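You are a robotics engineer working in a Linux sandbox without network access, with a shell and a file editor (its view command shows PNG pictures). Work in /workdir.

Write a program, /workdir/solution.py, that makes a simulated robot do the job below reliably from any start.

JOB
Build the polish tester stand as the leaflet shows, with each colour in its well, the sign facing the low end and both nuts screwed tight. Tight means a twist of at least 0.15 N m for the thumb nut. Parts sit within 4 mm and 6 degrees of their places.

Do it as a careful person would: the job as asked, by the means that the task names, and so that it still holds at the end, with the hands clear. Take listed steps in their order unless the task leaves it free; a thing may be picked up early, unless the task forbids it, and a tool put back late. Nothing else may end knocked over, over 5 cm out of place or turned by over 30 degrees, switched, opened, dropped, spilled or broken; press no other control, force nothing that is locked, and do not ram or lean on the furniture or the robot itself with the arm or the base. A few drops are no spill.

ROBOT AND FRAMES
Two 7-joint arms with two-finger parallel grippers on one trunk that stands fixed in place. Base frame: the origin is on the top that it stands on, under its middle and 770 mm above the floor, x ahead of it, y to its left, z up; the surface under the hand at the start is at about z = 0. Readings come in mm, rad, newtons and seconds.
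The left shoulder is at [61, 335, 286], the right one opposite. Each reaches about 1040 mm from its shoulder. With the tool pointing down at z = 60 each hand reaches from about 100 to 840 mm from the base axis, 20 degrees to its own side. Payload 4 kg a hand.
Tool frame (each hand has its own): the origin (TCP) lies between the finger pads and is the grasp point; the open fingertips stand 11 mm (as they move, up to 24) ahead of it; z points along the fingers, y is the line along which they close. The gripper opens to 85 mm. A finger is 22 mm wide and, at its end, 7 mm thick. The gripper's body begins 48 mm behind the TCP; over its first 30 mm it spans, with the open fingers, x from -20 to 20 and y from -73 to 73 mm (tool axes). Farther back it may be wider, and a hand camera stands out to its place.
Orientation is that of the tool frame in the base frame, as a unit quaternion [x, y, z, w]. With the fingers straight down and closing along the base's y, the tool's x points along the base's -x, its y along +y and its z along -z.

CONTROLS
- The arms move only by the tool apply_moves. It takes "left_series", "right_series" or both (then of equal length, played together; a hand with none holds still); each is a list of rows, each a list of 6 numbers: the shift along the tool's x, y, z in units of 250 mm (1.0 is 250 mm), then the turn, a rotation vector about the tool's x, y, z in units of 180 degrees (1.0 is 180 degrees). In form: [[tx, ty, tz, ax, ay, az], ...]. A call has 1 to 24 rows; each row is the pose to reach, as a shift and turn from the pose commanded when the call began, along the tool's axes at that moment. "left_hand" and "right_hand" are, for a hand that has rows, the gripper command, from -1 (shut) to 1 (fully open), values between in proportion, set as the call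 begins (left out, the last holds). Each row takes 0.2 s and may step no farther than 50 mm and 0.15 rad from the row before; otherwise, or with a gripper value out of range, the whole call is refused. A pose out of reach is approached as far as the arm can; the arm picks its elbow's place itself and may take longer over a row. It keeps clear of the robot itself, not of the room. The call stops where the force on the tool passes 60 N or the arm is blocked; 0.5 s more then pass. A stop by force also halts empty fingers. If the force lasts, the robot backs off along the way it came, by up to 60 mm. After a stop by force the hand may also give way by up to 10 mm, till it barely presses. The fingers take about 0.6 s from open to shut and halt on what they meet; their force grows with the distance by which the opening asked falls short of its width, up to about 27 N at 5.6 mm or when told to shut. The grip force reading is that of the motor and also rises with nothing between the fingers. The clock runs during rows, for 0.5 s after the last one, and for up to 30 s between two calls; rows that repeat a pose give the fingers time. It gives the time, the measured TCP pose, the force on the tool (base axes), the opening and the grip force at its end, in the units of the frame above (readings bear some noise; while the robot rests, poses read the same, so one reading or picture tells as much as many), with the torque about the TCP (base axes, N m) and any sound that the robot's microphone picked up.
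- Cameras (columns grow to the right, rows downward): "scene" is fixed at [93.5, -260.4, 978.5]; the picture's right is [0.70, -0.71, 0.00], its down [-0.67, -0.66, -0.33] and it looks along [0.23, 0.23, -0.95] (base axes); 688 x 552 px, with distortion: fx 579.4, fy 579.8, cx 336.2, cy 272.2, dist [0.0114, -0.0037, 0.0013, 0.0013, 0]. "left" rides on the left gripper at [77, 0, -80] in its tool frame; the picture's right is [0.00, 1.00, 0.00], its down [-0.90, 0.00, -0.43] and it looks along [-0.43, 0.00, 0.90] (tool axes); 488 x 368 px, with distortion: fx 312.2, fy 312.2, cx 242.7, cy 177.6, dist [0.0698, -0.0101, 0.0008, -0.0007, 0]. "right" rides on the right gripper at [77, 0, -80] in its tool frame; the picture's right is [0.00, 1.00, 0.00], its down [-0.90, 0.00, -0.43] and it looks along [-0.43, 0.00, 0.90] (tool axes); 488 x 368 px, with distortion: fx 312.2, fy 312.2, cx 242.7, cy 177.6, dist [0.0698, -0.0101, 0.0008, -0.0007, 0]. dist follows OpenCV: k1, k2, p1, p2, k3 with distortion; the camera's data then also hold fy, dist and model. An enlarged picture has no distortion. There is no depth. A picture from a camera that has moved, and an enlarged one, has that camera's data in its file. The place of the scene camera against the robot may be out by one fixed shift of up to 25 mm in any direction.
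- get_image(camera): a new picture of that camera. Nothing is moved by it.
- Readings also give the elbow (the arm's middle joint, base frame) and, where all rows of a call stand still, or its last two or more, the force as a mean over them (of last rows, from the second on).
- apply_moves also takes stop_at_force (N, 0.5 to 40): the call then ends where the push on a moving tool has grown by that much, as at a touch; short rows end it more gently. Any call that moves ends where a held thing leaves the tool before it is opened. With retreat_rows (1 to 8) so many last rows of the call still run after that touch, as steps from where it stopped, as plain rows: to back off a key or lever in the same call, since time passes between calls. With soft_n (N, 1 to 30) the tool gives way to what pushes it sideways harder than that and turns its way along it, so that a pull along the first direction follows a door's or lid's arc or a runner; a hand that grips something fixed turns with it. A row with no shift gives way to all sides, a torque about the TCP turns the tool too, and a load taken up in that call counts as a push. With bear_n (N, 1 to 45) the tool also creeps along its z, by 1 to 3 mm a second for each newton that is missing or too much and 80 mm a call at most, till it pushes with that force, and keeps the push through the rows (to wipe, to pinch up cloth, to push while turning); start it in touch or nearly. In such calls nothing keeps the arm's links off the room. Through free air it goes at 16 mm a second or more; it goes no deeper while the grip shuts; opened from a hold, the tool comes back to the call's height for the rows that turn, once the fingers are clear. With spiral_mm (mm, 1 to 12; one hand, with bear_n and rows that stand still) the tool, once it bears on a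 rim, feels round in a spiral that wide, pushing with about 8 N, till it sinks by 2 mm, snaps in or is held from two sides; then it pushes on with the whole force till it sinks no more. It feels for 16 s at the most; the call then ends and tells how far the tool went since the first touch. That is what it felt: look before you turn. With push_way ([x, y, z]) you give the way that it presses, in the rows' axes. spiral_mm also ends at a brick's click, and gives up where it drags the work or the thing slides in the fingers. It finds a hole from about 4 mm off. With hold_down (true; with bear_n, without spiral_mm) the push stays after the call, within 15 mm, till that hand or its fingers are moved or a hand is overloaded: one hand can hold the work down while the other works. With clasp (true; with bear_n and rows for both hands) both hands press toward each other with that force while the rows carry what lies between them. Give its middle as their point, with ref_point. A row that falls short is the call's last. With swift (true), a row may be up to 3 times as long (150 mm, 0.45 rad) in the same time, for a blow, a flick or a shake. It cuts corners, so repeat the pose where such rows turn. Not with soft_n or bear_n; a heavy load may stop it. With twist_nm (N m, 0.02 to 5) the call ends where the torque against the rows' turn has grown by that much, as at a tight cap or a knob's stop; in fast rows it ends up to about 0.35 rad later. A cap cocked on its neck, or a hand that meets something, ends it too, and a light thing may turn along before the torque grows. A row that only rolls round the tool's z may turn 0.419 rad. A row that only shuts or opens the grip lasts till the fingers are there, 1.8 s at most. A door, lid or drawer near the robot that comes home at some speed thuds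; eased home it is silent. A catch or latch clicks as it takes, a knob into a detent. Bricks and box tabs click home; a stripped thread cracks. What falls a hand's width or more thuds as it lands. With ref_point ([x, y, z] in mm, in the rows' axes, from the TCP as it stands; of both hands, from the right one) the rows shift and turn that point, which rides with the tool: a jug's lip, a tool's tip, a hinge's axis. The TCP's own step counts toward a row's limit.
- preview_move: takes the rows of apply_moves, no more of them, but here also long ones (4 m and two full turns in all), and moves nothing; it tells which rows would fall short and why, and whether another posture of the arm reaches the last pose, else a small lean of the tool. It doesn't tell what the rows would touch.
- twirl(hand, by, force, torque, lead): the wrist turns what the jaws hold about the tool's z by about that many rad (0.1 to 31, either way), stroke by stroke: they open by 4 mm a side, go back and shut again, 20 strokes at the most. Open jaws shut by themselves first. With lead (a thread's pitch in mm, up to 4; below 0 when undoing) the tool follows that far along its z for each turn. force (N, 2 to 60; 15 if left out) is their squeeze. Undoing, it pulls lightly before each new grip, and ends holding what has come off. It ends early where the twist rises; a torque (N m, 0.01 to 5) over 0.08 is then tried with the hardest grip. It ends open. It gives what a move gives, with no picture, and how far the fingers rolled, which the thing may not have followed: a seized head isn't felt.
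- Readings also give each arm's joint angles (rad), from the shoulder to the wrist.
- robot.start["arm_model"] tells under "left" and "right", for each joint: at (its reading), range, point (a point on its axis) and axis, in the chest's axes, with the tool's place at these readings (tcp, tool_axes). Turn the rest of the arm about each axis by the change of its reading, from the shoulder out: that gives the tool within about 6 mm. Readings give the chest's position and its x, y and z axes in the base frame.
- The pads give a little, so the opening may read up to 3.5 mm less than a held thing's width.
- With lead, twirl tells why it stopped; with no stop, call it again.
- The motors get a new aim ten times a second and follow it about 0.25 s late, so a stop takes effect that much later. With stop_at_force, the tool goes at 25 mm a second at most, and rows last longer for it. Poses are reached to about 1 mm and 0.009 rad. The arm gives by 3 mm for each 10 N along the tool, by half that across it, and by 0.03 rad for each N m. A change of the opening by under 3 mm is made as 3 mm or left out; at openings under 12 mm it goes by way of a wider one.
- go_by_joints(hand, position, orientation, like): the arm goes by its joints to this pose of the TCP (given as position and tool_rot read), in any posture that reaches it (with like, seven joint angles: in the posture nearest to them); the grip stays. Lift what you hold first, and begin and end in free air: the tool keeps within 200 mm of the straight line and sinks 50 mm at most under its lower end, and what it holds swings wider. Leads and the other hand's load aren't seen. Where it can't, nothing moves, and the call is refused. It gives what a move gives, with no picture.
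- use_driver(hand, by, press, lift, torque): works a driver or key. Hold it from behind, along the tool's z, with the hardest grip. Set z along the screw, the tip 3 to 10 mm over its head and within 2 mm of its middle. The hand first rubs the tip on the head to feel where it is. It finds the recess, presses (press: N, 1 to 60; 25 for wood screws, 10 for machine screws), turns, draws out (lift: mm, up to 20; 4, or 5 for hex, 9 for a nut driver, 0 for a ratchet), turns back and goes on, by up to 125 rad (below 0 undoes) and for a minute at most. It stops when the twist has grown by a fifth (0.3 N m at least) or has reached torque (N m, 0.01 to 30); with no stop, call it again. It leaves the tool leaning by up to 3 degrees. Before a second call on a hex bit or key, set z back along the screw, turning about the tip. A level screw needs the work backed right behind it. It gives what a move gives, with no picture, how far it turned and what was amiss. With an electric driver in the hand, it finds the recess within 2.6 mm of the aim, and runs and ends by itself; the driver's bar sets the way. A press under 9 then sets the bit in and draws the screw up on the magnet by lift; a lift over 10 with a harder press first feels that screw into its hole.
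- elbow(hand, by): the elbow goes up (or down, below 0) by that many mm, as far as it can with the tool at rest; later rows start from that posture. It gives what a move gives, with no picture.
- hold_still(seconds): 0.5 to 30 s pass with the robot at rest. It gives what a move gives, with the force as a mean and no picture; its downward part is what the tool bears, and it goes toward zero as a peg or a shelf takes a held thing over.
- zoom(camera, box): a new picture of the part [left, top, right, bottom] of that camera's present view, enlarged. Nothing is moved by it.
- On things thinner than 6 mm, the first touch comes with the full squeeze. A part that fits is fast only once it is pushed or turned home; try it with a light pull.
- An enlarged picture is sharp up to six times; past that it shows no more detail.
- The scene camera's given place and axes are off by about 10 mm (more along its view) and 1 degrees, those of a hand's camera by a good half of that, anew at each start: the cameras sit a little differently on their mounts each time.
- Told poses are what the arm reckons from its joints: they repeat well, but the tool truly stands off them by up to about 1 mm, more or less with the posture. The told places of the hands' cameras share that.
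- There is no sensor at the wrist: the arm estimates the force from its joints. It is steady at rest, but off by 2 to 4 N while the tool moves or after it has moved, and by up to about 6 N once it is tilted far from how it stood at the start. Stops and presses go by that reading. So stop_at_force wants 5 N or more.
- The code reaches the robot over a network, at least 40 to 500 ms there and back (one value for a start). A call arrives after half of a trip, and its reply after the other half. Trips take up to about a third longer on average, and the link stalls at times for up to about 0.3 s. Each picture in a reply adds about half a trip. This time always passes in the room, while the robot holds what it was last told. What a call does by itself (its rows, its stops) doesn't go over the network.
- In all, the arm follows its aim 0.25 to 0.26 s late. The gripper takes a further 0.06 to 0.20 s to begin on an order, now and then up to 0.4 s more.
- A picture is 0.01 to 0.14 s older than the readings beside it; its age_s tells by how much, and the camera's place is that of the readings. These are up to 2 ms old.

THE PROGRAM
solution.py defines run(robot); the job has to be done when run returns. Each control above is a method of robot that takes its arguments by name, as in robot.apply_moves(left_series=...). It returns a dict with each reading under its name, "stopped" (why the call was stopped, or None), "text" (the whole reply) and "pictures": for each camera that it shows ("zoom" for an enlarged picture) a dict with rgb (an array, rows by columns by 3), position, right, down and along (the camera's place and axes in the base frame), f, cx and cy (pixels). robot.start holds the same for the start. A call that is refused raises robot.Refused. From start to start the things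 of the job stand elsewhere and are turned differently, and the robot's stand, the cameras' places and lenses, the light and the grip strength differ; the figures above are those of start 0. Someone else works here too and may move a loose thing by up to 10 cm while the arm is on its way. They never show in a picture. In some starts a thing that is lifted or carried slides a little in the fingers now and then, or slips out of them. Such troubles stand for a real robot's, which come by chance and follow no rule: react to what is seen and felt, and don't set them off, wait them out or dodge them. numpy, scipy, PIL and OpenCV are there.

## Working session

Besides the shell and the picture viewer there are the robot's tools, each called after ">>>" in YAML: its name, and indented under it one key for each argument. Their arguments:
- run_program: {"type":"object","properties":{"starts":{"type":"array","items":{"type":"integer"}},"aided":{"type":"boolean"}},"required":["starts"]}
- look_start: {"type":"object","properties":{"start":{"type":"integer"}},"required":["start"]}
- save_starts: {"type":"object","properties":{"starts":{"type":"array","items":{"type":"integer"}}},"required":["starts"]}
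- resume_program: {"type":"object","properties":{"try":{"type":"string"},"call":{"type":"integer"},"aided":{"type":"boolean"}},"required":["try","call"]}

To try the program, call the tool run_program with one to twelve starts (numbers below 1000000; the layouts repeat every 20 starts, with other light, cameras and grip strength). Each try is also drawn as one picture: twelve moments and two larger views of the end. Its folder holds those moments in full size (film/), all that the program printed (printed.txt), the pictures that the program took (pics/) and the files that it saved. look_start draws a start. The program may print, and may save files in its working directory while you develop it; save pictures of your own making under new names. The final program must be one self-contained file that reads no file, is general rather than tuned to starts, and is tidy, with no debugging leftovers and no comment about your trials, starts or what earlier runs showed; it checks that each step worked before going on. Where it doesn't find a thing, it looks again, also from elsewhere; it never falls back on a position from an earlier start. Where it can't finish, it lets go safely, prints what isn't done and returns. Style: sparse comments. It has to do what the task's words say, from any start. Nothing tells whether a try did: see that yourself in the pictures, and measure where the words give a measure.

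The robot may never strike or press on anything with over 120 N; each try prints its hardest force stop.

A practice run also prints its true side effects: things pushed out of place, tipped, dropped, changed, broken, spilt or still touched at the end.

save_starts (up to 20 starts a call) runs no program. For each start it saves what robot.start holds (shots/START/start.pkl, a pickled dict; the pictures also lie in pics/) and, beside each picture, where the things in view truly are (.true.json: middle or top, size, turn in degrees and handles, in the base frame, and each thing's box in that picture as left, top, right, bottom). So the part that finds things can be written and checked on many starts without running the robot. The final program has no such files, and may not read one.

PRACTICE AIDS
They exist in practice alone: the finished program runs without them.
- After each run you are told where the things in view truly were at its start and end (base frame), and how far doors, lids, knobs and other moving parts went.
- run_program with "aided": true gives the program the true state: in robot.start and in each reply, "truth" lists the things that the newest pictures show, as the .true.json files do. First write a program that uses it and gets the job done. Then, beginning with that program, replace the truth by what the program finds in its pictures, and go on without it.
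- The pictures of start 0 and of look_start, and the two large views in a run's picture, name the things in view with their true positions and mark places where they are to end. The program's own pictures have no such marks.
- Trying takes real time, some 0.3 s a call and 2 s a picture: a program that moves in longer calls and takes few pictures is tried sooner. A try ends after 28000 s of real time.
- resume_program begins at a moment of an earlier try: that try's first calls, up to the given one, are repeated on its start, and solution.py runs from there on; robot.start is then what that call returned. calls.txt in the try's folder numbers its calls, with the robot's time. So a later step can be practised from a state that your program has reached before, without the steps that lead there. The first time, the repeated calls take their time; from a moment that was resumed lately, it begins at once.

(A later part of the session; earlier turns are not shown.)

```bash
cd /workdir; cat src/a_geom.py src/b_shapes.py
```

```text
from functools import cached_property, lru_cache

import cv2
import numpy as np
from scipy.spatial.transform import Rotation
from scipy.stats import qmc

HANDS = ("left", "right")
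UP = np.array([0.0, 0.0, 1.0])
rad = np.radians


# ---------------------------------------------------------------- geometry

def unit(v):
    v = np.asarray(v, float)
    return v / (np.linalg.norm(v, axis=-1, keepdims=True) + 1e-12)


def wrap(a):
    return (a + np.pi) % (2 * np.pi) - np.pi


def pose(p=(0, 0, 0), R=np.eye(3)):
    T = np.eye(4)
    T[:3, :3], T[:3, 3] = R, p
    return T


def turn(w):
    return Rotation.from_rotvec(w).as_matrix()


def turn_of(R):
    return Rotation.from_matrix(R[..., :3, :3]).as_rotvec()


def rx(a):
    return pose(R=turn([a, 0, 0]))


def ry(a):
    return pose(R=turn([0, a, 0]))


def rz(a):
    return pose(R=turn([0, 0, a]))


def at(x=0.0, y=0.0, z=0.0):
    return pose((x, y, z))


def inv(T):
    return pose(-T[:3, :3].T @ T[:3, 3], T[:3, :3].T)


def carry(T, P):
    """Points P (n, 3) taken through one pose or a stack of poses."""
    return np.asarray(P, float) @ np.swapaxes(T[..., :3, :3], -1, -2) + T[..., None, :3, 3]


def place(T, p):
    return T[:3, :3] @ np.asarray(p, float) + T[:3, 3]


def heading(T):
    return np.arctan2(T[1, 0], T[0, 0])


def apart(A, B):
    """Distance (mm) and angle (rad) between two poses."""
    return np.linalg.norm(A[:3, 3] - B[:3, 3]), np.linalg.norm(turn_of(A[:3, :3].T @ B[:3, :3]))


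def between(A, B, s):
    w = turn_of(A[:3, :3].T @ B[:3, :3])
    return pose(A[:3, 3] * (1 - s) + B[:3, 3] * s, A[:3, :3] @ turn(w * s))


def swing_to(a, b):
    """The smallest turn, as a rotation vector, that takes direction a to direction b."""
    n = np.cross(a, b)
    return unit(n) * np.arctan2(np.linalg.norm(n, axis=-1), np.sum(a * b, axis=-1))[..., None]


DOWN = rx(np.pi)


# ---------------------------------------------------------------- shapes (mm, origin under the part)

def box(x0, x1, y0, y1, z0, z1):
    return np.array([[x0, y0, z0], [x1, y1, z1]], float)


def mirrored(*boxes):
    return list(boxes) + [box(-b[1, 0], -b[0, 0], b[0, 1], b[1, 1], b[0, 2], b[1, 2]) for b in boxes]


def box_distance(P, B):
    """Signed distance of points (..., 3) from boxes (m, 2, 3), as (..., m)."""
    d = np.abs(P[..., None, :] - B.mean(1)) - (B[:, 1] - B[:, 0]) / 2
    return np.linalg.norm(np.maximum(d, 0), axis=-1) + np.minimum(d.max(-1), 0)


def ring(n):
    a = np.arange(n) * 2 * np.pi / n
    return np.c_[np.cos(a), np.sin(a), np.zeros(n)]


class Shape:
    """Boxes, solids turned about an upright axis (x, y, [(radius, z), ...]) and round holes (x, y, z, radius, facing)."""

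    def __init__(self, boxes=(), turned=(), holes=()):
        self.boxes = np.array(boxes, float).reshape(-1, 2, 3)
        self.turned = [(np.array([x, y, 0.0]), np.array(p, float)) for x, y, p in turned]
        self.holes = holes
        drums = [(c[0], c[1], (a[0] + b[0]) / 2, a[1], b[1]) for c, p in self.turned for a, b in zip(p, p[1:]) if b[1] > a[1]]
        self.drums = np.array(drums, float).reshape(-1, 5)
        self.hull = np.array([*self.boxes, *(box(x - r, x + r, y - r, y + r, a, b) for x, y, r, a, b in drums)])
        self.lo, self.hi = self.hull[:, 0].min(0), self.hull[:, 1].max(0)
        self.middle, self.radius = (self.lo + self.hi) / 2, np.linalg.norm(self.hi - self.lo) / 2

    def distance(self, P):
        x, y, r, a, b = self.drums.T
        u, v = np.hypot(P[..., :1] - x, P[..., 1:2] - y) - r, np.abs(P[..., 2:] - (a + b) / 2) - (b - a) / 2
        d = np.hypot(np.maximum(u, 0), np.maximum(v, 0)) + np.minimum(np.maximum(u, v), 0)
        return np.concatenate([box_distance(P, self.boxes), d], -1).min(-1)

    @cached_property
    def edges(self):
        """Samples of the edges: place, direction and the normals of the two faces that meet there."""
        out, E = [], np.eye(3)
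        for b in self.boxes:
            for k in range(3):
                i, j = (k + 1) % 3, (k + 2) % 3
                n = max(1, int((b[1, k] - b[0, k] - 2) / min(3, (b[1, k] - b[0, k]) / 5 + 0.5)))
                for si, sj in ((0, 0), (0, 1), (1, 0), (1, 1)):
                    P = np.zeros((n, 3))
                    P[:, k] = b[0, k] + 1 + (np.arange(n) + 0.5) / n * (b[1, k] - b[0, k] - 2)
                    P[:, i], P[:, j] = b[si, i], b[sj, j]
                    u, v = E[i] * (2 * si - 1), E[j] * (2 * sj - 1)
                    free = np.all([self.distance(P + 0.2 * w) > 0 for w in (u + v, u - v, v - u)], 0)
                    out += [(p, E[k], u, v) for p in P[free]]
        for x, y, z, r, facing in self.holes:
            out += [((x, y, z) + r * d, np.cross(UP, d), facing * UP, -d) for d in ring(int(16 + r))]
        for c, profile in self.turned:
            normals = self.profile_normals(profile)
            for (r, z), a, b in zip(profile[1:], normals, normals[1:]):
                out += [(c + r * d + z * UP, np.cross(UP, d), a[0] * d + a[1] * UP, b[0] * d + b[1] * UP) for d in ring(int(12 + 2 * r))]
        return np.array(out)

    @staticmethod
    def profile_normals(profile):
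        d = np.diff(profile, axis=0)
        return unit(np.c_[d[:, 1], -d[:, 0]])

    def outline(self, eye):
        """Edge samples that face an eye (in the shape's frame), the flanks of turned solids included."""
        E = self.edges
        facing = np.einsum("nkj,nj->nk", E[:, 2:], unit(eye - E[:, 0]))
        sharp = np.sum(E[:, 2] * E[:, 3], 1) < 0.65
        out = [E[(facing.max(1) > 0.05) & (sharp | (facing.min(1) < 0.05))]]
        for c, profile in self.turned:
            e = eye - c
            for a, b, n in zip(profile, profile[1:], self.profile_normals(profile)):
                cos = (a[0] * n[0] - (e[2] - a[1]) * n[1]) / (np.hypot(e[0], e[1]) * n[0] + 1e-9)
                if abs(cos) < 0.97 and b[1] - a[1] > 2:
                    k = int(np.linalg.norm(b - a) / 1.5)
                    S = a + (b - a) * ((np.arange(k) + 0.5) / k)[:, None]
                    for sign in (-1, 1):
                        angle = np.arctan2(e[1], e[0]) + sign * np.arccos(cos)
                        d = np.array([np.cos(angle), np.sin(angle), 0])
                        along, normal = unit((b - a)[0] * d + (b - a)[1] * UP), n[0] * d + n[1] * UP
                        out.append(np.array([(c + r * d + z * UP, along, normal, normal) for r, z in S]))
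        return np.concatenate(out)

    def hides(self, P, eye, grow=0.0):
        """Whether the shape stands between each point and the eye, all in its own frame."""
        D = eye - P
        D[np.abs(D) < 1e-6] = 1e-6
        hidden = np.zeros(len(P), bool)
        if len(self.boxes):
            a = (self.boxes[:, 0] - grow - P[:, None]) / D[:, None]
            b = (self.boxes[:, 1] + grow - P[:, None]) / D[:, None]
            near, far = np.minimum(a, b).max(-1), np.maximum(a, b).min(-1)
            hidden |= (np.minimum(far, 1) > np.maximum(near, 0)).any(1)
        for x, y, r, z0, z1 in self.drums:
            Q, DD = P[:, :2] - (x, y), (D[:, :2] ** 2).sum(1)
            mid = -(Q * D[:, :2]).sum(1) / DD
            half = np.sqrt(np.maximum(mid ** 2 - ((Q ** 2).sum(1) - (r + grow) ** 2) / DD, 0))
            a, b = (z0 - grow - P[:, 2]) / D[:, 2], (z1 + grow - P[:, 2]) / D[:, 2]
            hidden |= np.minimum(np.minimum(mid + half, np.maximum(a, b)), 1) > np.maximum(np.maximum(mid - half, np.minimum(a, b)), 0)
        return hidden

    def silhouette(self):
        """Sets of points whose convex hulls together make up the shape."""
        corners = [np.array(np.meshgrid(*b.T)).reshape(3, -1).T for b in self.boxes]
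        return corners + [np.r_[(x, y, a) + r * ring(10), (x, y, b) + r * ring(10)] for x, y, r, a, b in self.drums]

    @cached_property
    def skin(self):
        """Points spread just under the surface."""
        P = qmc.Halton(3, scramble=False).random(6000) * (self.hi - self.lo) + self.lo
        depth = -self.distance(P)
        return P[(depth > 1.5) & (depth < 5)][:70]


SPAN = 74.0          # slots, pegs and studs lie this far to each side of the stand's middle
WELLS, WELL_Z = (-45.0, 0.0, 45.0), 3.0
PEG_Y, STEP_Z = (-42.0, 9.0), (34.0, 68.0)
NOTCH_Y, NOTCH_Z, POST_Y, POST_Z, STUD_Z = 24.5, 40.0, 55.0, 152.0, 169.0
FLOOR_Z, RAIL_Z, BOARD_Z = 14.0, 28.0, 8.0

BASE = Shape([box(-98.8, 98.8, -81, 81, 0, FLOOR_Z)] + mirrored(
    box(59.7, 68.7, -75.7, 75.7, FLOOR_Z, RAIL_Z), box(79.3, 88.3, -75.7, 75.7, FLOOR_Z, RAIL_Z),
    box(68.7, 79.3, -75.7, -66.9, FLOOR_Z, RAIL_Z), box(68.7, 79.3, 66.9, 75.7, FLOOR_Z, RAIL_Z)))
SIDE = Shape(
    [box(-5, 5, -67, -18, 0, STEP_Z[0]), box(-5, 5, -18, 19.5, 0, STEP_Z[1]), box(-5, 5, 19.5, 29.5, 0, NOTCH_Z),
     box(-5, 5, 29.5, 43, 0, STEP_Z[1]), box(-5, 5, 43, 67, 0, POST_Z)],
    [(0, y, [(3.5, z), (3.5, z + 12), (2.3, z + 14), (0, z + 14)]) for y, z in zip(PEG_Y, STEP_Z)]
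    + [(0, POST_Y, [(3, POST_Z), (3, STUD_Z - 1), (2.2, STUD_Z), (0, STUD_Z)])])
BRACE = Shape([box(-88, 88, -4, 4, 8, 35), box(-68.3, 68.3, -4, 4, 0, 8)] + mirrored(box(79.7, 88, -4, 4, 0, 8)))
TRAY = Shape([box(-87, 87, -22, 22, 0, 15)],
             holes=[(x, 0, 15, 16.2, 1) for x in WELLS] + [(x, 0, z, 4, f) for x in (-SPAN, SPAN) for z, f in ((15, 1), (0, -1))])
SIGN = Shape([box(-87, 87, -11, 11, 0, 8), box(-40.2, 40.2, -4, 4, 8, 56)], holes=[(x, 0, 8, 4, 1) for x in (-SPAN, SPAN)])
BOTTLE = Shape(turned=[(0, 0, [(0, 0), (14.2, 0), (15.5, 1.5), (15.5, 29), (14.8, 32.5), (12.8, 35.8), (9.5, 38), (7, 38.5),
                               (7, 40), (9.2, 40), (8.8, 72), (0, 72)])])
NUT = Shape(turned=[(0, 0, [(0, 0), (7.8, 0), (7.8, 3), (12.6, 6), (12.8, 15), (10.8, 19.5), (0, 19.5)])], holes=[(0, 0, 0, 3.8, -1)])

BOARDS = Shape([box(-100, 100, -140, 140, 0, BOARD_Z)]), Shape([box(-120, 120, -130, 130, 0, BOARD_Z)])
LEAFLET = Shape([box(-210, 210, 0, 320, 0, 6)])
RACKS = {SIDE: Shape(mirrored(box(6, 14, -67, 67, 0, 13))),
         BRACE: Shape(mirrored(box(24, 56, 4.5, 14, 0, 13), box(24, 56, -14, -4.5, 0, 13)))}

HAND = Shape([box(-22, 22, -66, 66, -95, -48), box(55, 100, -22, 22, -108, -66), box(-66, 0, -24, 24, -122, -70)],
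             [(0, 0, [(0, -320), (46, -320), (46, -85), (0, -85)])])
SHOULDER_POST = Shape(turned=[(0, 0, [(0, 0), (52, 0), (52, 350), (0, 350)])])
MAST = Shape([box(-100, 88, -55, 55, 0, 110), box(-300, 15, -20, 20, 0, 1000)])
FURNITURE, WALL = Shape([box(0, 900, 0, 400, 0, 345)]), Shape([box(-900, 900, 0, 300, 0, 1000)])

# The ways a thing can lie on a level top, the usual one first.
UPRIGHT, QUARTER = np.eye(4), np.pi / 2
RESTS = {SIDE: [UPRIGHT, ry(QUARTER), ry(-QUARTER)],
         BRACE: [UPRIGHT, rx(QUARTER)],
         TRAY: [UPRIGHT, rx(QUARTER), rx(np.pi)],
         SIGN: [UPRIGHT, rx(rad(-98)), rx(rad(98))],
         BOTTLE: [UPRIGHT, ry(QUARTER), ry(rad(70)), ry(rad(50))],
         NUT: [UPRIGHT, ry(QUARTER), ry(np.pi)]}
ROUND, PLATES = (BOTTLE, NUT), (BASE, LEAFLET, *BOARDS)


def resting(shape, R):
    """The pose in which the shape, turned by R, rests on z = 0 with its middle over the origin."""
    x, y, _ = place(R, shape.middle)
    return at(-x, -y, -carry(R, shape.edges[:, 0])[:, 2].min()) @ R


def nearest_twin(shape, T, like):
    """Of the poses that look the same as T, the one nearest to another."""
    M = T[:3, :3].T @ like[:3, :3]
    a = np.arctan2(M[1, 0] - M[0, 1], M[0, 0] + M[1, 1])
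    return T if shape is SIDE else T @ rz(a if shape in ROUND else np.pi * (abs(a) > QUARTER))


class Body:
    """A shape at pose T, which is None while its place isn't known. A part's slot is where it belongs in the base's frame."""

    def __init__(self, shape, T=None, colour=None, name=None):
        self.shape, self.T, self.colour, self.name = shape, T, colour, name
        self.slot, self.mates, self.last = UPRIGHT, [], None

    @property
    def middle(self):
        return place(self.T, self.shape.middle)

    @property
    def frame(self):
        """Level axes at the body's middle."""
        return pose(self.middle)

    @property
    def points(self):
        return carry(self.T, self.shape.edges[:, 0])

    @property
    def heights(self):
        z = self.points[:, 2]
        return z.min(), z.max()

    def forget(self):
        self.last, self.T = self.middle, None
```

```bash
cd /workdir; cat src/h_job.py
```

```text
# ---------------------------------------------------------------- the job

# How far above its seat a part meets what takes it.
ENTRY = {SIDE: 14.0, BRACE: 36.0, TRAY: 14.0, BOTTLE: 12.0, SIGN: 17.0, NUT: 9.0}
PITCH, TIGHT = 1.0, 0.25
GLANCES = np.array([rz(roll) @ DOWN @ ry(pitch) @ rx(lean) for roll in rad(np.arange(0, 360, 15))
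                    for pitch in rad(np.arange(-3, 4) * 12.7) for lean in rad(np.arange(-3, 4) * 12.7)])
SIDESTEPS = np.concatenate([np.zeros((1, 3))] + [r * ring(12) for r in range(8, 100, 8)])
DETOURS = np.array(sorted((p + z * UP for p in 2 * SIDESTEPS for z in range(0, 181, 30)), key=np.linalg.norm))


class Unfinished(Exception):
    """The job can't go on."""


class Job:
    def __init__(self, robot):
        self.robot, self.scene = robot, Scene()
        self.arms = [Arm(robot, hand) for hand in HANDS]

    # ---- getting about

    def ceiling(self, arm):
        """The height above which a hand may travel."""
        return 32 + max([FLOOR_Z + STUD_Z] + [b.heights[1] for b in self.scene.known(self.scene.leaflet, arm.held)])

    def is_open_air(self, arm, T):
        fixtures = self.scene.fixtures()
        load = clearance(carry(T @ arm.grasp, arm.held.shape.skin), 12, fixtures) if arm.held else 60
        return min(room_for(arm, [T], 85.0, 0.0, fixtures), load) > 10

    def eased(self, arm, T, shifts):
        """Pose T with the first of these shifts that brings it within reach and into open air."""
        poses = np.repeat(T[None], len(shifts), 0)
        poses[:, :3, 3] += shifts
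        slack = arm.solve(poses)[1]
        return next((P for P in poses[slack > min(0.02, slack.max() - 0.01)] if self.is_open_air(arm, P)), T)

    def column(self, arm, T):
        """The way up from pose T to above everything, as straight as the arm's reach allows."""
        rise = self.ceiling(arm) - arm.lowest(T)
        path, steps = [T], int(np.ceil(max(rise - 1, 0) / 45))
        for _ in range(steps):
            path.append(self.eased(arm, at(z=rise / steps) @ path[-1], SIDESTEPS))
        return path

    def aloft(self, arm, T):
        return self.column(arm, T)[-1]

    def travel(self, arm, goal, gap=None):
        """Goes up, across above everything and down to a pose. The other arm gets out of the way first."""
        for other in self.arms:
            if other is not arm and other.working:
                self.park(other)
        arm.working = True
        self.cross(arm, goal, gap)

    def cross(self, arm, goal, gap=None):
        up, down = self.column(arm, arm.T), self.column(arm, goal)[::-1]
        if arm.sag > 45:
            arm.go(up)
            arm.lift_elbow()
            up = [up[-1]]
        across = [self.eased(arm, at(z=max(0, self.ceiling(arm) - arm.lowest(T))) @ T, DETOURS) for T in arm.sweep(up[-1], down[0])[1:-1]]
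        arm.go(up, across + down[:1], down, gap=gap, brisk=len(up) == len(down) == 1)

    def park(self, arm):
        """Leaves an arm at its own side, with its camera on the stand."""
        target = np.array([300, 0, 110.0]) if self.scene.base.T is None else self.scene.base.middle + 100 * UP
        ray = target - (300, 620 * arm.side, 500)
        self.cross(arm, self.vantage(arm, target, np.linalg.norm(ray), ray, twist=0, aim=-0.1), 85)
        arm.working = False

    def vantage(self, arm, target, distance, along=None, twist=None, aim=-0.2):
        """A pose from which the camera has the target in view, looking along a direction if one is given, or None."""
        eye = arm.camera @ arm.mount
        poses, rays = GLANCES.copy(), GLANCES[:, :3, :3] @ eye[:3, :3] @ unit([0, aim, 1])
        poses[:, :3, 3] = target - distance * rays - poses[:, :3, :3] @ eye[:3, 3]
        farther = np.maximum(0, self.ceiling(arm) - arm.lowest(poses)) / np.maximum(-rays[:, 2], 0.1)
        poses[:, :3, 3] -= farther[:, None] * rays
        joints, slack = arm.solve(poses)
        cost = farther / 400 + 0.3 * np.abs(joints[:, 6] - (arm.joints[6] if twist is None else twist)) + 0.03 / (np.abs(slack) + 0.01)
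        cost += 1.5 * np.arccos(np.clip(-poses[:, 2, 2], -1, 1)) if along is None else 4 * np.linalg.norm(rays - unit(along), axis=1)
        return next((poses[k] for k in np.argsort(cost) if slack[k] > 0.04 and self.is_open_air(arm, poses[k])), None)

    def nearer(self, p):
        """The arm that reaches a point with more ease."""
        return min(self.arms, key=lambda arm: abs(np.linalg.norm((p - arm.shoulder)[:2]) - 400) - 60 * arm.working)

    def behold(self, arm, target, distance, points=None, **wishes):
        """Goes to where a target can be seen from and takes a picture."""
        T = self.vantage(arm, np.asarray(target, float), distance, **wishes)
        if T is None:
            raise Setback("there is nowhere to look at it from")
        self.travel(arm, T)
        return arm.look(points, 30.0)

    # ---- finding things

    def survey(self):
        scene, wide = self.scene, []
        for arm in self.arms:
            arm.working = False
        for arm in self.arms[::-1]:
            wide.append(self.behold(arm, (310, 265 * arm.side - 35, 0), 540, along=-UP, twist=0, aim=0))
            arm.working = False
        for arm in self.arms:
            arm.working = True
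        for _ in range(3):
            scene.base.T = search(wide, [Body(BASE, UPRIGHT, "brown")], headings_for(BASE, UPRIGHT), (100, -300), (520, 300), count=1)[0][1]
            x, y, _ = scene.base.middle
            close = []
            for arm in self.arms:
                wide.append(self.behold(arm, (330, y + 260 * arm.side - 30, 0), 540, along=-UP, twist=arm.side * QUARTER, aim=0))
                for twist in arm.side * np.array([QUARTER, 0, -QUARTER]):
                    close.append(self.behold(arm, (x, y, FLOOR_Z), 335, scene.base.points, along=-UP, twist=twist, aim=-0.05))
            wide.append(self.behold(arm, (x + 170, y - 40, 0), 520, along=(0.25, 0.1, -1), twist=0, aim=0))
            if self.calibrate(wide, close):
                break
        else:
            raise Unfinished("the base or its gold strip wasn't found")
        scene.find_all(wide)
        for y in (-330, 330, 0):
            if any(b.T is None for b in [scene.leaflet, *scene.boards, *scene.parts]):
                arm = self.nearer(np.array([400, y, 0]))
                wide.append(self.behold(arm, (340, y, 0), 560, along=-UP, twist=-arm.side * QUARTER, aim=0))
                scene.find_all(wide)

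    def calibrate(self, wide, close):
        """Finds how the cameras sit on the hands, and which way the base faces. Tells if that worked."""
        base, pairs = self.scene.base, []
        for view in close:
            seen = sight_base(view, base.T)
            pairs += [(view, base, *pair[2:]) for pair in pair_edges([view], [seen], [], 0.5)] if seen else []
        if any(sum(pair[0].arm is arm for pair in pairs) < 2 for arm in self.arms):
            return False
        groups = [[v for v in wide + close if v.arm is arm] for arm in self.arms]
        mounts = [Freedom(views, [v.told for v in views], (4, 4, 10), 0.4) for views in groups]
        freedoms = [*mounts, Freedom([base], base.T, (20, 20, 0.3), (0.05, 0.05, 5)), *(Freedom([v], v.told, 0.4, 0.08) for v in wide + close)]
        for trust in (100, 10, 1):
            adjust(pairs, freedoms, trust=trust)
        fit(wide + close, [base], freedoms, reaches=(3, 2, 1, 0.6))
        for arm, mount in zip(self.arms, mounts):
            arm.mount = pose(mount.moved[:3], turn(mount.moved[3:])) @ arm.mount
        for view in wide + close:
            view.T = view.told @ view.arm.mount
        front, back = (np.mean([gold_strip(v, base.T @ rz(a)) for v in close]) for a in (0, np.pi))
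        base.T = base.T @ rz(np.pi * (back > front))
        return agreement(close, base, within=1.0)[0] > 0.45 and abs(front - back) > 0.04

    def seek(self, part):
        """Looks for a part where it was last, then all over the table."""
        scene, (x, y, _) = self.scene, self.scene.base.middle
        places = [] if part.last is None else [(*np.clip(part.last[:2], (180, -480), (520, 480)), 0)]
        for target in places + [(x, y, 0), (310, y - 290, 0), (310, y + 270, 0), (200, 0, 0), (500, y - 250, 0), (500, y + 250, 0)]:
            arm = self.nearer(np.array(target))
            views = [self.behold(arm, target, 470, along=(0, s / 5, -1), twist=s * QUARTER, aim=-0.1) for s in (arm.side, -arm.side)]
            scene.update(views[0])
            if part.T is None:
                scene.locate(part, views)
            if part.T is not None:
                return
        raise Unfinished(f"the {part.name} wasn't found")

    def find_stand(self, arm):
        for twist in (None, -arm.side * QUARTER, arm.side * QUARTER):
            if self.scene.follow_stand(self.behold(arm, self.scene.base.middle, 480, twist=twist)):
                return
        raise Setback("the stand isn't where it was")

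    def read_sign(self, sign):
        """Looks at the sign's faces till it has seen the lettering, and turns its frame to suit."""
        faces = [sign.T, sign.T @ rz(np.pi)]
        for k in 2 * sorted((0, 1), key=lambda k: faces[k][0, 1] + 3 * faces[k][2, 1]):
            arm = self.nearer(sign.middle)
            view = self.behold(arm, sign.middle, 330, sign.points, along=0.6 * faces[k][:3, 1] - UP, aim=-0.05)
            trial = Body(SIGN, faces[k])
            if self.scene.settle(trial, [view], self.scene.known(sign, self.scene.leaflet)) < 0.3:
                sign.forget()
                raise Setback("it isn't where it was")
            if place(inv(trial.T), view.T[:3, 3])[1] < -40 and lettering(view, trial.T) > 35:
                sign.T = trial.T
                return
        raise Setback("its lettering wasn't seen")

    # ---- taking and leaving

    def choose(self, part):
        scene, shape = self.scene, part.shape
        allowed = (lambda G: G[:, 2, 2] < -0.999) if shape is NUT else None
        way = lambda spots: plan(self.arms, shape, part.T, scene.seat(part), spots, scene.obstacles(part), allowed)
        leg = way([]) or way(scene.spots_for(part))
        if leg is None:
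            part.forget()
            raise Setback("there is no way to take it")
        return leg

    def take(self, part):
        scene, shape = self.scene, part.shape
        if part.T is None:
            self.seek(part)
        if shape is SIGN:
            self.read_sign(part)
        leg = self.choose(part)
        arm, before = leg.arm, part.T
        far = self.behold(arm, part.middle, 330, twist=arm.solve(leg.start @ leg.G)[0][6])
        scene.update(far)
        if part.T is None or scene.settle(part, [far], scene.known(part, scene.leaflet)) < 0.2:
            part.T = before
            part.forget()
            raise Setback("it isn't where it was")
        if np.linalg.norm(part.middle - place(before, shape.middle)) > 25:
            raise Setback("it has been moved")
        leg = self.choose(part)
        arm, gap = leg.arm, opening(leg.width)
        self.travel(arm, leg.start @ leg.G @ at(z=-BACK), gap)
        if scene.study(part, [far, arm.look(part.points)]) < 0.35:
            part.forget()
            raise Setback("it doesn't look as expected")
        T = nearest_twin(shape, part.T, leg.start)
        tool = T @ leg.G
        if apart(T, leg.start)[1] > 0.25 or room_for(arm, stations(tool), gap, leg.width, scene.obstacles(part)) < 0:
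            raise Setback("it lies otherwise than it seemed")
        arm.go(tool @ at(z=-BACK * 0.75))
        if arm.feel(tool, 9.0):
            raise Setback("the fingers met something")
        arm.grip(0)
        if abs(arm.gap - leg.width) > 4:
            arm.grip(gap)
            raise Setback(f"the fingers shut to {arm.gap:.0f} mm")
        arm.held, arm.grasp, arm.leg = part, inv(leg.G), leg
        arm.go(at(z=30) @ arm.T)
        return arm

    def watch(self, arm, points):
        """A picture from the parked hand of what the working one does at the stand."""
        view = self.arms[arm is self.arms[0]].look(points, 35.0)
        view.blinds += [arm.fingers, Body(HAND, arm.T)]
        self.scene.line_up(view)
        return view

    def fit_load(self, arm, views):
        """Finds how the held part sits between the fingers, where it may have slid. Returns how well its edges agree."""
        part, others = arm.held, self.scene.known(arm.held, self.scene.leaflet)
        pads, best = arm.T @ at(z=6), 0
        for pitch in (None, 0, -5, 5, -10, 10, -16, 16, -24, 24):
            trial = Body(part.shape, moved(pads, [0, 0, 0, 0, rad(pitch or 0), 0]) @ part.T)
            if pitch is not None:
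                snap(views, [trial], pads, lattice(x=(14, 1), z=(18, 1), pitch=(4, min(2.0, 50 / part.shape.radius))), others)
            fit(views, [trial], [Freedom([trial], pads, (2, 0.7, 2), (0.5, 1.5, 0.5))], others, (1.5, 1, 0.6, 0.5))
            share = np.mean([share * count / (count + 8) for view in views for share, count in [agreement([view], trial, others)]])
            if share > best + 0.04:
                best, found = share, trial.T
            if best > 0.75:
                break
        if best > 0.3:
            arm.grasp = inv(arm.T) @ found
            arm.carry_along()
        return best

    def can_leave(self, arm, T):
        """Whether the arm can set its load down at pose T and get away."""
        tool = T @ inv(arm.grasp)
        poses, width = stations(tool), arm.leg.width
        return arm.solve(poses[:3])[1].min() > -0.03 and room_for(arm, poses, opening(width), width, self.scene.obstacles(arm.held)) > -0.5

    def release(self, arm):
        part, arm.held = arm.held, None
        arm.grip(opening(arm.leg.width))
        arm.go(arm.T @ at(z=-BACK))
        return part

    def put_down(self, arm):
        """Leaves the held part on a free spot."""
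        scene, part = self.scene, arm.held
        spots = [arm.leg.end] if arm.leg.end is not None else []
        spots += [twin for T in scene.spots_for(part) for twin in twins(part.shape, T)]
        T = next((T for T in spots if self.can_leave(arm, T)), None)
        if T is None:
            raise Unfinished(f"there is nowhere to put the {part.name} down")
        arm.leg.end = None
        self.travel(arm, self.aloft(arm, T @ inv(arm.grasp)))
        scene.update(arm.look(), part)
        if not self.can_leave(arm, T) or clearance(carry(T, part.shape.skin), 0, scene.known(part)) < 5:
            raise Setback("the spot isn't free")
        self.travel(arm, at(z=25) @ T @ inv(arm.grasp))
        self.fit_load(arm, [arm.look(part.points)])
        arm.go(at(z=8) @ T @ inv(arm.grasp))
        arm.feel(at(z=-2) @ T @ inv(arm.grasp), 6.0, 1.5)
        if part.T[2, 3] - T[2, 3] > 5:
            raise Setback("it met something on its way down")
        self.release(arm)
        part.T = T
        if scene.settle(part, [arm.look(part.points, 25.0)], scene.known(part, scene.leaflet)) < 0.3:
            part.forget()

    # ---- fitting parts

    def aim(self, arm):
        """Fits the stand and the held part in a close picture from each hand."""
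        part = arm.held
        points = np.r_[part.points, carry(self.scene.seat(part), part.shape.edges[:, 0])]
        own = arm.look(points, 25.0)
        stand = self.scene.fit_stand([own], 4.0)
        if self.fit_load(arm, [own, self.watch(arm, points)]) < 0.3 or (stand is not None and stand < 0.3):
            raise Setback("the close pictures don't look as expected")

    def insert(self, arm):
        scene, part, leg = self.scene, arm.held, arm.leg
        entry = ENTRY[part.shape] + 20 * (part.shape is TRAY and part.slot[1, 3] < 0)
        seat = lambda: nearest_twin(part.shape, scene.seat(part), leg.end)
        above = lambda z: at(z=z) @ seat() @ inv(arm.grasp)
        short = lambda: part.T[2, 3] - seat()[2, 3]
        self.travel(arm, self.aloft(arm, above(entry)))
        view = arm.look()
        if not scene.follow_stand(view):
            self.find_stand(arm)
        scene.update(view, part)
        if self.can_leave(arm, seat()):
            self.travel(arm, above(entry + 28))
            self.aim(arm)
            for nudge in ((0, 0), (0, 0), (0, 0.9), (0, -0.9)):
                arm.go(above(entry + 8))
                self.aim(arm)
                shift = at(*scene.base.T[:3, :2] @ nudge)
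                arm.go(shift @ above(entry + 4))
                arm.feel(shift @ above(-3), 7.0, 2.0)
                if part.shape is NUT:
                    return
                if short() > 2.5:
                    self.aim(arm)
                    arm.work_in(14)
                self.aim(arm)
                if short() < 2.5:
                    return
                arm.go(at(z=entry + 8 - short()) @ arm.T)
        leg.final, leg.end = False, None
        raise Setback("it doesn't go in from this grip")

    def screw(self, arm):
        """Turns the nut till it is tight."""
        part, arm.held = arm.held, None
        for _ in range(6):
            reply = arm.note(self.robot.twirl(hand=arm.hand, by=31, force=15, torque=TIGHT, lead=PITCH))
            if reply["stopped"]:
                break
        arm.go(arm.T @ at(z=-BACK))
        return part

    def confirm(self, arm, part):
        """Checks in a close picture that a part sits in its place, and counts it to the stand."""
        scene = self.scene
        part.T = scene.seat(part)
        view = arm.look(part.points, 22.0)
        scene.stand.append(part)
        scene.fit_stand([view], 4.0)
        if agreement([view, self.watch(arm, part.points)], part, scene.known(part, scene.leaflet), 0.8)[0] < 0.35:
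            scene.stand.remove(part)
            raise Setback("it doesn't sit in its place")

    def withdraw(self):
        for arm in self.arms:
            if arm.working and arm.lowest(arm.T) < self.ceiling(arm) - 20:
                arm.play(paced([arm.T, at(z=25) @ arm.T if arm.held else arm.T @ at(z=-25)], 20, 0.1))

    def install(self, part, slot, mates=()):
        part.slot, part.mates = slot, mates
        for _ in range(10):
            try:
                arm = next((arm for arm in self.arms if arm.held), None) or self.take(part)
                if not arm.leg.final:
                    self.put_down(arm)
                    continue
                self.insert(arm)
                self.confirm(arm, self.screw(arm) if part.shape is NUT else self.release(arm))
                return
            except Setback as why:
                print(f"{part.name}: {why}")
                self.withdraw()
        raise Unfinished(f"the {part.name} couldn't be fitted")

    def steps(self):
        """The leaflet's steps, as (part, its pose in the base's frame, the bodies that take it and where)."""
        scene = self.scene
        sides, trays, testers = scene.of(SIDE), scene.of(TRAY), {p.colour: p for p in scene.of(BOTTLE)}
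        both = [(side, np.array([x, 0, 0])) for side, x in zip(sides, (-SPAN, SPAN))]
        steps = [(side, at(p[0], 0, FLOOR_Z), []) for side, p in both]
        steps += [(scene.of(BRACE)[0], at(0, NOTCH_Y, FLOOR_Z + NOTCH_Z - 8), both)]
        steps += [(tray, at(0, y, FLOOR_Z + z), both) for tray, y, z in zip(trays, PEG_Y, STEP_Z)]
        steps += [(testers[colour], at(x, y, FLOOR_Z + z + WELL_Z), [(tray, np.zeros(3))])
                  for row, tray, y, z in zip(COLOURS, trays, PEG_Y, STEP_Z) for colour, x in zip(row, WELLS)]
        steps += [(scene.of(SIGN)[0], at(0, POST_Y, FLOOR_Z + POST_Z), both)]
        steps += [(nut, at(p[0], POST_Y, FLOOR_Z + POST_Z + 8), [(side, np.zeros(3))]) for nut, (side, p) in zip(scene.of(NUT), both)]
        return steps

    def build(self):
        if self.scene.base.T is None:
            self.survey()
        for part, slot, mates in self.steps():
            if part not in self.scene.stand:
                self.install(part, slot, mates)


def run(robot):
    job = Job(robot)
    try:
        job.build()
    except (Unfinished, Setback) as why:
        print("Not done:", why)
    for arm in job.arms:
        if arm.working:
            job.park(arm)
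```

```bash
cd /workdir; cat src/c_fit.py src/d_find.py
```

```text
# ---------------------------------------------------------------- pictures and fitting

def fingertip(gap):
    """How far ahead of the TCP the fingers end at this opening."""
    return np.interp(gap, [0, 20, 40, 60, 75, 85], [24, 23.5, 21.7, 18.3, 14.5, 11])


def camera_pose(picture):
    axes = np.array([picture[k] for k in ("right", "down", "along")]).T
    return pose(picture["position"], Rotation.from_matrix(axes).as_matrix())


@lru_cache
def finger_shape(gap):
    """The fingers and their links at one opening, as they stand in a picture's way."""
    g, z = gap / 2, fingertip(gap)
    one = [box(-11, 11, g + 1.2, g + 7, z - 38, z), box(-8, 8, g + 2, g + 15, z - 45, z - 8), box(-20, 20, g + 0.5, g + 34, z - 70, z - 38)]
    return Shape(one + [np.sort(b * (1, -1, 1), 0) for b in one])


class View:
    """One picture without distortion. T is the camera's pose; blinds are the pieces of the hands that stand in its way."""

    def __init__(self, picture, mount, blinds):
        self.f, self.centre = picture["f"], np.array([picture["cx"], picture["cy"]])
        self.rgb = np.asarray(picture["rgb"], np.uint8)
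        self.size = np.array(self.rgb.shape[1::-1])
        self.told = camera_pose(picture)
        self.T = self.told @ mount
        self.blinds = blinds
        self.smooth = cv2.GaussianBlur(np.sqrt(self.rgb.astype(np.float32) + 8) * 24, (0, 0), 0.8)
        self.odds = None

    def project(self, P):
        Q = (P - self.T[:3, 3]) @ self.T[:3, :3]
        return self.f * Q[..., :2] / np.maximum(Q[..., 2:], 1) + self.centre

    def on_level(self, uv, z):
        D = np.c_[(np.atleast_2d(uv) - self.centre) / self.f, np.ones(len(np.atleast_2d(uv)))] @ self.T[:3, :3].T
        return self.T[:3, 3] + D * ((z - self.T[2, 3]) / np.minimum(D[:, 2], -1e-3))[:, None]

    def pull(self, P, normal):
        """How fast (px per mm) points move along their normals in the picture as they move in space."""
        Q = (P - self.T[:3, 3]) @ self.T[:3, :3]
        return (self.f / Q[:, 2:] * np.c_[normal, -np.sum(normal * Q[:, :2], 1) / Q[:, 2]]) @ self.T[:3, :3].T

    def pixel(self, p):
        """The size in mm of a pixel at point p."""
        return (p - self.T[:3, 3]) @ self.T[:3, 2] / self.f

    def sees(self, P, bodies, own=None, border=3):
        uv = self.project(P)
        seen = np.all((uv > border) & (uv < self.size - 1 - border), 1)
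        eye = self.T[:3, 3]
        for b in [*bodies, *self.blinds]:
            if seen.any():
                rays = unit(P[seen] - eye)
                if np.linalg.norm(np.cross(rays, b.middle - eye), axis=1).min() > b.shape.radius + 3:
                    continue
            back = inv(b.T)
            seen[seen] = ~b.shape.hides(carry(back, P[seen]), place(back, eye), -0.3 if b is own else 1.5 if b in self.blinds else 0.8)
        return seen

    def edges_of(self, body, bodies):
        """The body's visible edge samples: points in its own frame and their outward normals in the picture."""
        E = body.shape.outline(place(inv(body.T), self.T[:3, 3]))
        R, P = body.T[:3, :3], carry(body.T, E[:, 0])
        out = (E[:, 2] + E[:, 3]) @ R.T
        grounded = (P[:, 2] < 9.5) & (out[:, 2] < -0.5)
        keep = ~grounded & self.sees(P + 0.15 * out, [body] + [b for b in bodies if b is not body], body)
        E, P, out = E[keep], P[keep], out[keep]
        uv = self.project(P)
        along = self.project(P + E[:, 1] @ R.T) - uv
        normal = unit(along[:, ::-1] * (1, -1))
        normal *= np.where(np.sum((self.project(P + out) - uv) * normal, 1) < 0, -1, 1)[:, None]
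        keep = np.linalg.norm(along, axis=1) * self.pixel(body.middle) > 0.25
        return E[keep, 0], normal[keep]

    def strength(self, uv, normal, offsets):
        """How sharply the colour changes across each edge sample, at these offsets (px) along its normal."""
        total = 0
        for side in (-1.5, 0, 1.5):
            Q = (uv + side * normal[:, ::-1] * (1, -1))[:, None] + np.asarray(offsets)[:, None] * normal[:, None]
            total = total + sample(self.smooth, Q + 0.7 * normal[:, None]) - sample(self.smooth, Q - 0.7 * normal[:, None])
        return np.linalg.norm(total, axis=-1) / 3

    def match(self, uv, normal, reach):
        """For each edge sample, the offset (px) of the likeliest edge within reach, and a weight for it."""
        offsets = np.arange(-np.ceil(reach) - 1, np.ceil(reach) + 1.1, 0.5)
        S = self.strength(uv, normal, offsets)
        peak = (S[:, 1:-1] > S[:, :-2]) & (S[:, 1:-1] >= S[:, 2:])
        merit = peak * S[:, 1:-1] / (S[:, 1:-1] + 30) * np.exp(-0.5 * (offsets[1:-1] / (0.7 * reach)) ** 2)
        k, n = merit.argmax(1) + 1, np.arange(len(uv))
        a, b, c = S[n, k - 1], S[n, k], S[n, k + 1]
        found = offsets[k] + 0.25 * (a - c) / np.minimum(a - 2 * b + c, -1e-6)
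        return np.where(merit.max(1) > 0, found, 0), (merit.max(1) > 0) * b ** 2 / (b ** 2 + 14 ** 2)


def sample(image, uv):
    flat = np.asarray(uv, np.float32).reshape(-1, 2)
    grid = np.zeros((-(-max(len(flat), 1) // 1024) * 1024, 2), np.float32)
    grid[:len(flat)] = flat
    got = cv2.remap(image, grid.reshape(-1, 1024, 2), None, cv2.INTER_LINEAR, borderMode=cv2.BORDER_REPLICATE)
    return got.reshape(-1, *image.shape[2:])[:len(flat)].reshape(*np.shape(uv)[:-1], *image.shape[2:])


def moved(frame, motion):
    return frame @ pose(motion[:3], turn(motion[3:])) @ inv(frame)


def motion_rows(frame, P, pull):
    return np.c_[pull @ frame[:3, :3], np.cross(P - frame[:3, 3], pull) @ frame[:3, :3]]


class Freedom:
    """A rigid motion that a fit may give to some bodies or views: shifts (mm) and turns (degrees) in a frame, with their spreads."""

    def __init__(self, things, frame, shift, tilt):
        self.things = list(things)
        self.frames = dict(zip(map(id, self.things), frame if isinstance(frame, list) else [frame] * len(self.things)))
        self.spread = np.r_[np.broadcast_to(shift, 3), rad(np.broadcast_to(tilt, 3))] + 1e-6
        self.moved = np.zeros(6)

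    def rows(self, thing, P, pull):
        if id(thing) not in self.frames:
            return np.zeros((len(P), 6))
        return motion_rows(self.frames[id(thing)], P, pull)

    def apply(self, step):
        self.moved += step
        for thing in self.things:
            thing.T = moved(self.frames[id(thing)], step) @ thing.T


def pair_edges(views, bodies, others, reach):
    """Model edge samples paired with picture edges found within reach (mm)."""
    pairs = []
    for view in views:
        for body in bodies:
            X, normal = view.edges_of(body, [*bodies, *others])
            if len(X):
                uv, pixel = view.project(carry(body.T, X)), view.pixel(body.middle)
                offset, weight = view.match(uv, normal, max(1.5, reach / pixel))
                pairs.append((view, body, X, normal, uv + offset[:, None] * normal, weight, max(0.5, 0.4 * reach / pixel)))
    return pairs


def adjust(pairs, freedoms, rounds=3, trust=1.0):
    """Robust least squares over the freedoms. Returns the covariance of their motions."""
    prior = np.concatenate([f.spread for f in freedoms]) ** -2.0
    H = np.diag(prior)
    for _ in range(rounds):
        H, g = np.diag(prior), -prior * np.concatenate([f.moved for f in freedoms])
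        for view, body, X, normal, target, weight, scale in pairs:
            P = carry(body.T, X)
            miss, pull = np.sum((target - view.project(P)) * normal, 1), view.pull(P, normal)
            J = np.hstack([f.rows(body, P, pull) - f.rows(view, P, pull) for f in freedoms])
            w = weight / (1 + (miss / (scale * trust)) ** 2) / (2 * scale) ** 2
            H, g = H + J.T * w @ J, g + J.T @ (w * miss)
        for f, step in zip(freedoms, np.linalg.solve(H, g).reshape(-1, 6)):
            f.apply(step)
    return np.linalg.inv(H)


def fit(views, bodies, freedoms, others=(), reaches=(3, 1.5, 0.8, 0.5)):
    for reach in reaches:
        covariance = adjust(pair_edges(views, bodies, others, reach), freedoms)
    return covariance


def agreement(views, body, others=(), within=0.5):
    """The share of the body's visible edge samples that lie on a picture edge, and their number."""
    hits = [weight * (np.abs(np.sum((target - view.project(carry(body.T, X))) * normal, 1)) < max(1.0, within / view.pixel(body.middle)))
            for view, _, X, normal, target, weight, _ in pair_edges(views, [body], others, 1.5 * within)]
    hits = np.concatenate(hits + [[]])
    return (hits.mean() if len(hits) else 0.0), len(hits)


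def snap(views, bodies, frame, motions, others=()):
    """Tries these small motions (n, 6) of the bodies in a frame and keeps the one that puts most edges on picture edges."""
    score = np.zeros(len(motions), np.float32)
    for view in views:
        for body in bodies:
            X, normal = view.edges_of(body, [*bodies, *others])
            X, normal = X[::1 + len(X) // 200], normal[::1 + len(X) // 200]
            if len(X):
                P = carry(body.T, X)
                slide = motions.astype(np.float32) @ motion_rows(frame, P, view.pull(P, normal)).T.astype(np.float32)
                reach = int(min(np.abs(slide).max(), 90)) + 2
                S = view.strength(view.project(P), normal, np.arange(-reach, reach + 1.0))
                S = cv2.GaussianBlur(S / (S + 25), (0, 1), max(0.5, 0.4 / view.pixel(body.middle)))
                index = np.clip(slide + (reach + 0.5), 0, 2 * reach).astype(np.int32) + np.arange(len(X), dtype=np.int32) * (2 * reach + 1)
                score += S.take(index).sum(1)
    size = np.abs(motions / (np.abs(motions).max(0) + 1e-9)).max(1)
    best = motions[np.argmax(score * (1 - 0.03 * size))]
    for body in bodies:
        body.T = moved(frame, best) @ body.T


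def lattice(x=(0, 1), y=(0, 1), z=(0, 1), roll=(0, 1), pitch=(0, 1), yaw=(0, 1)):
    """All motions within (range, step) of each shift (mm) and turn (degrees)."""
    axes = [np.arange(-int(r / s), int(r / s) + 1) * s for r, s in (x, y, z, roll, pitch, yaw)]
    return np.stack(np.meshgrid(*axes), -1).reshape(-1, 6) * np.r_[1, 1, 1, rad([1, 1, 1])]


# ---------------------------------------------------------------- finding things by their colours

# Each colour as it looks beside wood of colour WOOD: two shades that it ranges between, and how far it strays from them.
WOOD = (195, 150, 98)
PALETTE = {"wood": ((200, 160, 111), (170, 124, 76), 0.028), "board": ((206, 187, 152), (137, 112, 84), 0.028),
           "white": ((232, 230, 225), (180, 171, 157), 0.028),
           "brown": ((150, 98, 66), (108, 65, 38), 0.036), "pink": ((224, 194, 195), (134, 94, 97), 0.023),
           "black": ((92, 93, 95), (22, 18, 15), 0.055), "gold": ((156, 105, 29), (125, 74, 9), 0.055),
           "red": ((135, 58, 47), (151, 26, 26), 0.064), "orange": ((190, 104, 58), (183, 76, 22), 0.05),
           "yellow": ((172, 143, 62), (178, 140, 25), 0.055), "green": ((80, 100, 62), (60, 115, 63), 0.075),
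           "blue": ((70, 80, 100), (48, 76, 130), 0.057), "purple": ((104, 74, 100), (88, 50, 110), 0.065)}


def tone(rgb):
    """Brightness and two colour ratios."""
    return np.log(np.asarray(rgb, np.float32) + 10) @ np.array([[0.1, 1, 0], [0.1, -1, 1], [0.1, 0, -1]], np.float32)


def wood_tone(view, guess, steady):
    """The tone of the table's wood in a picture. With steady, only its brightness may differ from the guess."""
    F = tone(cv2.blur(view.rgb, (3, 3))[::4, ::4]).reshape(-1, 3)
    for width in (0.08, 0.08) if steady else (0.2, 0.12, 0.08):
        like = F[(np.linalg.norm((F - guess)[:, 1:], axis=1) < width) & (np.abs(F[:, 0] - guess[0]) < 0.15)]
        if len(like) > 300:
            guess = np.r_[np.median(like[:, 0]), guess[1:]] if steady else np.median(like, 0)
    return guess


def colour_odds(rgb, wood):
    """For each colour of the palette, the chance that these pixels show it."""
    F = tone(rgb) - np.float32(wood) + tone(WOOD)
    odds = {}
    for name, (a, b, stray) in PALETTE.items():
        D, along = F - tone(a), tone(b) - tone(a)
        length = float(np.linalg.norm(along))
        t = D @ (along / length)
        far = np.einsum("...k,...k", D, D) - t * t + (t - np.clip(t, 0, length)) ** 2
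        odds[name] = 1 / np.square(np.square(1 + far / (5 * stray ** 2))) / (stray ** 2 * (length + 2.5 * stray))
    odds["black"] += 3 * np.clip((tone((55, 55, 55))[0] - F[..., 0]) / 0.1, 0, 1)
    total = sum(odds.values()) + 0.3
    return {name: p / total for name, p in odds.items()}


def odds_of(view):
    if view.odds is None:
        view.odds = colour_odds(cv2.GaussianBlur(view.rgb, (0, 0), 0.7), view.wood)
    return view.odds


def clear_of(view, bodies):
    """A picture that is 0 where these bodies or the fingers stand and 1 elsewhere."""
    mask = np.ones(view.rgb.shape[:2], np.uint8)
    for body in [*bodies, *view.blinds]:
        for corners in body.shape.silhouette():
            uv = np.clip(view.project(carry(body.T, corners)), -5000, 5000)
            cv2.fillConvexPoly(mask, cv2.convexHull(np.rint(uv).astype(np.int32)), 0)
    return cv2.erode(mask, np.ones((3, 3), np.uint8)).astype(np.float32)


class Evidence:
    """The chance of each colour on level planes over a part of the table, from several views, known bodies left out."""

    def __init__(self, views, lo, hi, cell, known):
        self.views, self.lo, self.cell = views, np.asarray(lo, float), cell
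        self.size = tuple(np.ceil((np.asarray(hi) - lo) / cell).astype(int) + 1)
        self.masks = [clear_of(v, known) for v in views]
        self.pictures, self.levels = {}, {}

    def warped(self, pictures, z):
        total = np.zeros(self.size[::-1], np.float32)
        for view, picture in zip(self.views, pictures):
            K = np.array([[view.f, 0, view.centre[0]], [0, view.f, view.centre[1]], [0, 0, 1]])
            H = K @ inv(view.T)[:3] @ np.array([[self.cell, 0, self.lo[0]], [0, self.cell, self.lo[1]], [0, 0, z], [0, 0, 1]])
            total += cv2.warpPerspective(picture, H, self.size, flags=cv2.INTER_LINEAR | cv2.WARP_INVERSE_MAP)
        return total

    def level(self, colour, z):
        z = round(z / 5) * 5
        if colour not in self.pictures:
            self.pictures[colour] = [odds_of(v)[colour] * m for v, m in zip(self.views, self.masks)]
        if z not in self.levels:
            self.levels[z] = self.warped(self.masks, z) + 0.15
        if (colour, z) not in self.levels:
            self.levels[colour, z] = (self.warped(self.pictures[colour], z) + 0.03) / self.levels[z]
        return self.levels[colour, z]


def border(points, offset, count=32):
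    """Level points spread along the outline of some points, so far outside it."""
    corners = cv2.convexHull(points[:, :2].astype(np.float32))[:, 0]
    rim = np.concatenate([np.linspace(a, b, 2 + int(np.linalg.norm(b - a)))[:-1] + offset * unit((b - a)[::-1] * (1, -1))
                          for a, b in zip(corners, np.roll(corners, -1, 0))])
    return np.c_[rim[np.linspace(0, len(rim), count, endpoint=False).astype(int)], np.zeros(count)]


def patches_of(body):
    """The colours that a body shows, each with points where it does."""
    shape, P = body.shape, body.shape.skin
    if shape in PLATES:
        P = border(shape.edges[:, 0], -8, 48) + shape.boxes[0, 1, 2] * UP
    patches = [(body.colour, P)]
    if shape is BOTTLE:
        patches = [(body.colour, P[P[:, 2] < 34]), ("white", P[P[:, 2] > 42])]
    return [(colour, carry(body.T, P)) for colour, P in patches]


def pattern(bodies):
    """The bodies' coloured patches, then a ring of points round the first body where its colour should have ended."""
    first, edge = bodies[0], bodies[0].shape.edges[:, 0]
    if first.shape in PLATES:
        around = carry(first.T, border(edge, 8, 48) + first.shape.boxes[0, 1, 2] * UP)
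    else:
        around = border(carry(first.T, edge), 7) + (first.heights[0] + 6) * UP
    return [patch for b in bodies for patch in patches_of(b)] + [(first.colour, around)]


def search(views, bodies, headings, lo, hi, known=(), cell=4.0, count=2):
    """The likeliest places between lo and hi for a group of bodies that is given at the origin, as (score, motion)."""
    patches = pattern(bodies)
    pad = int(max(np.linalg.norm(P[:, :2], axis=1).max() for _, P in patches) / cell) + 2
    evidence = Evidence(views, np.asarray(lo) - pad * cell, np.asarray(hi) + pad * cell, cell, known)
    layers = [[evidence.level(colour, z) for z in P[:, 2]] for colour, P in patches]
    nx, ny = np.array(evidence.size) - 2 * pad
    best, facing = np.full((ny, nx), -1, np.float32), np.zeros((ny, nx))
    for a in headings:
        means = np.zeros((len(patches), ny, nx), np.float32)
        for mean, (_, P), levels in zip(means, patches, layers):
            for (i, j), level in zip(np.rint(carry(rz(a), P)[:, :2] / cell).astype(int) + pad, levels):
                cv2.scaleAdd(level[j:j + ny, i:i + nx], 1 / len(P), mean, mean)
        score = means[:-1].prod(0) ** (1 / (len(means) - 1)) * (1 - 0.8 * means[-1])
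        facing[score > best] = a
        best = np.maximum(best, score)
    found, r = [], int(max(22, bodies[0].shape.radius / 2) / cell)
    for _ in range(count):
        j, i = np.unravel_index(best.argmax(), best.shape)
        found.append((float(best[j, i]), at(lo[0] + i * cell, lo[1] + j * cell) @ rz(facing[j, i])))
        best[max(j - r, 0):j + r + 1, max(i - r, 0):i + r + 1] = -1
    return found


def headings_for(shape, rest):
    level = abs(rest[2, 2]) > 0.99
    if shape in ROUND and level:
        return [0.0]
    return np.arange(0, np.pi if level and shape in (BASE, TRAY, BRACE, SIGN) else 2 * np.pi, min(0.25, 7 / shape.radius))


def presence(view, body, others):
    """How much of its colour a body shows where it is thought to be. None if too little of it is in view."""
    colour, P = patches_of(body)[0]
    seen = view.sees(P, others, border=8)
    return float(sample(odds_of(view)[colour], view.project(P[seen])).mean()) if seen.mean() > 0.45 else None


def sheet(view, T, us, vs):
    """The picture's colours on a grid in the plane z = 0 of a frame, a row for each v."""
    P = carry(T, np.stack([*np.meshgrid(us, vs), np.zeros((len(vs), len(us)))], -1))
    return sample(view.rgb.astype(np.float32), view.project(P)), P


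def gold_strip(view, T):
    """How much yellower the middle of the base's -y edge is than the rest of that edge."""
    us = np.arange(-76, 77, 2.0)
    rgb, P = sheet(view, T @ at(z=FLOOR_Z - 1), us, np.arange(-86, -78, 0.5))
    seen = view.sees(P[8], [])
    yellow = np.log((rgb[..., 1] + 10) / (rgb[..., 2] + 10))
    middle, ends = seen & (abs(us) < 41), seen & (abs(us) > 50)
    if middle.sum() < 20 or ends.sum() < 8:
        return 0.0
    return float((np.median(yellow[:, middle], 1) - np.median(yellow[:, ends], 1)).max())


def lettering(view, T):
    """How much the middle of the sign's -y face stands out from its margins."""
    us = np.arange(-35, 35.1, 0.5)
    rgb, _ = sheet(view, T @ at(y=-4) @ rx(QUARTER), us, np.arange(15, 46, 0.5))
    warm = rgb[..., 0] + rgb[..., 1] - 1.5 * rgb[..., 2]
    return float(np.percentile(warm[:, abs(us) < 17], 88) - np.percentile(warm[:, abs(us) > 25], 70))
```

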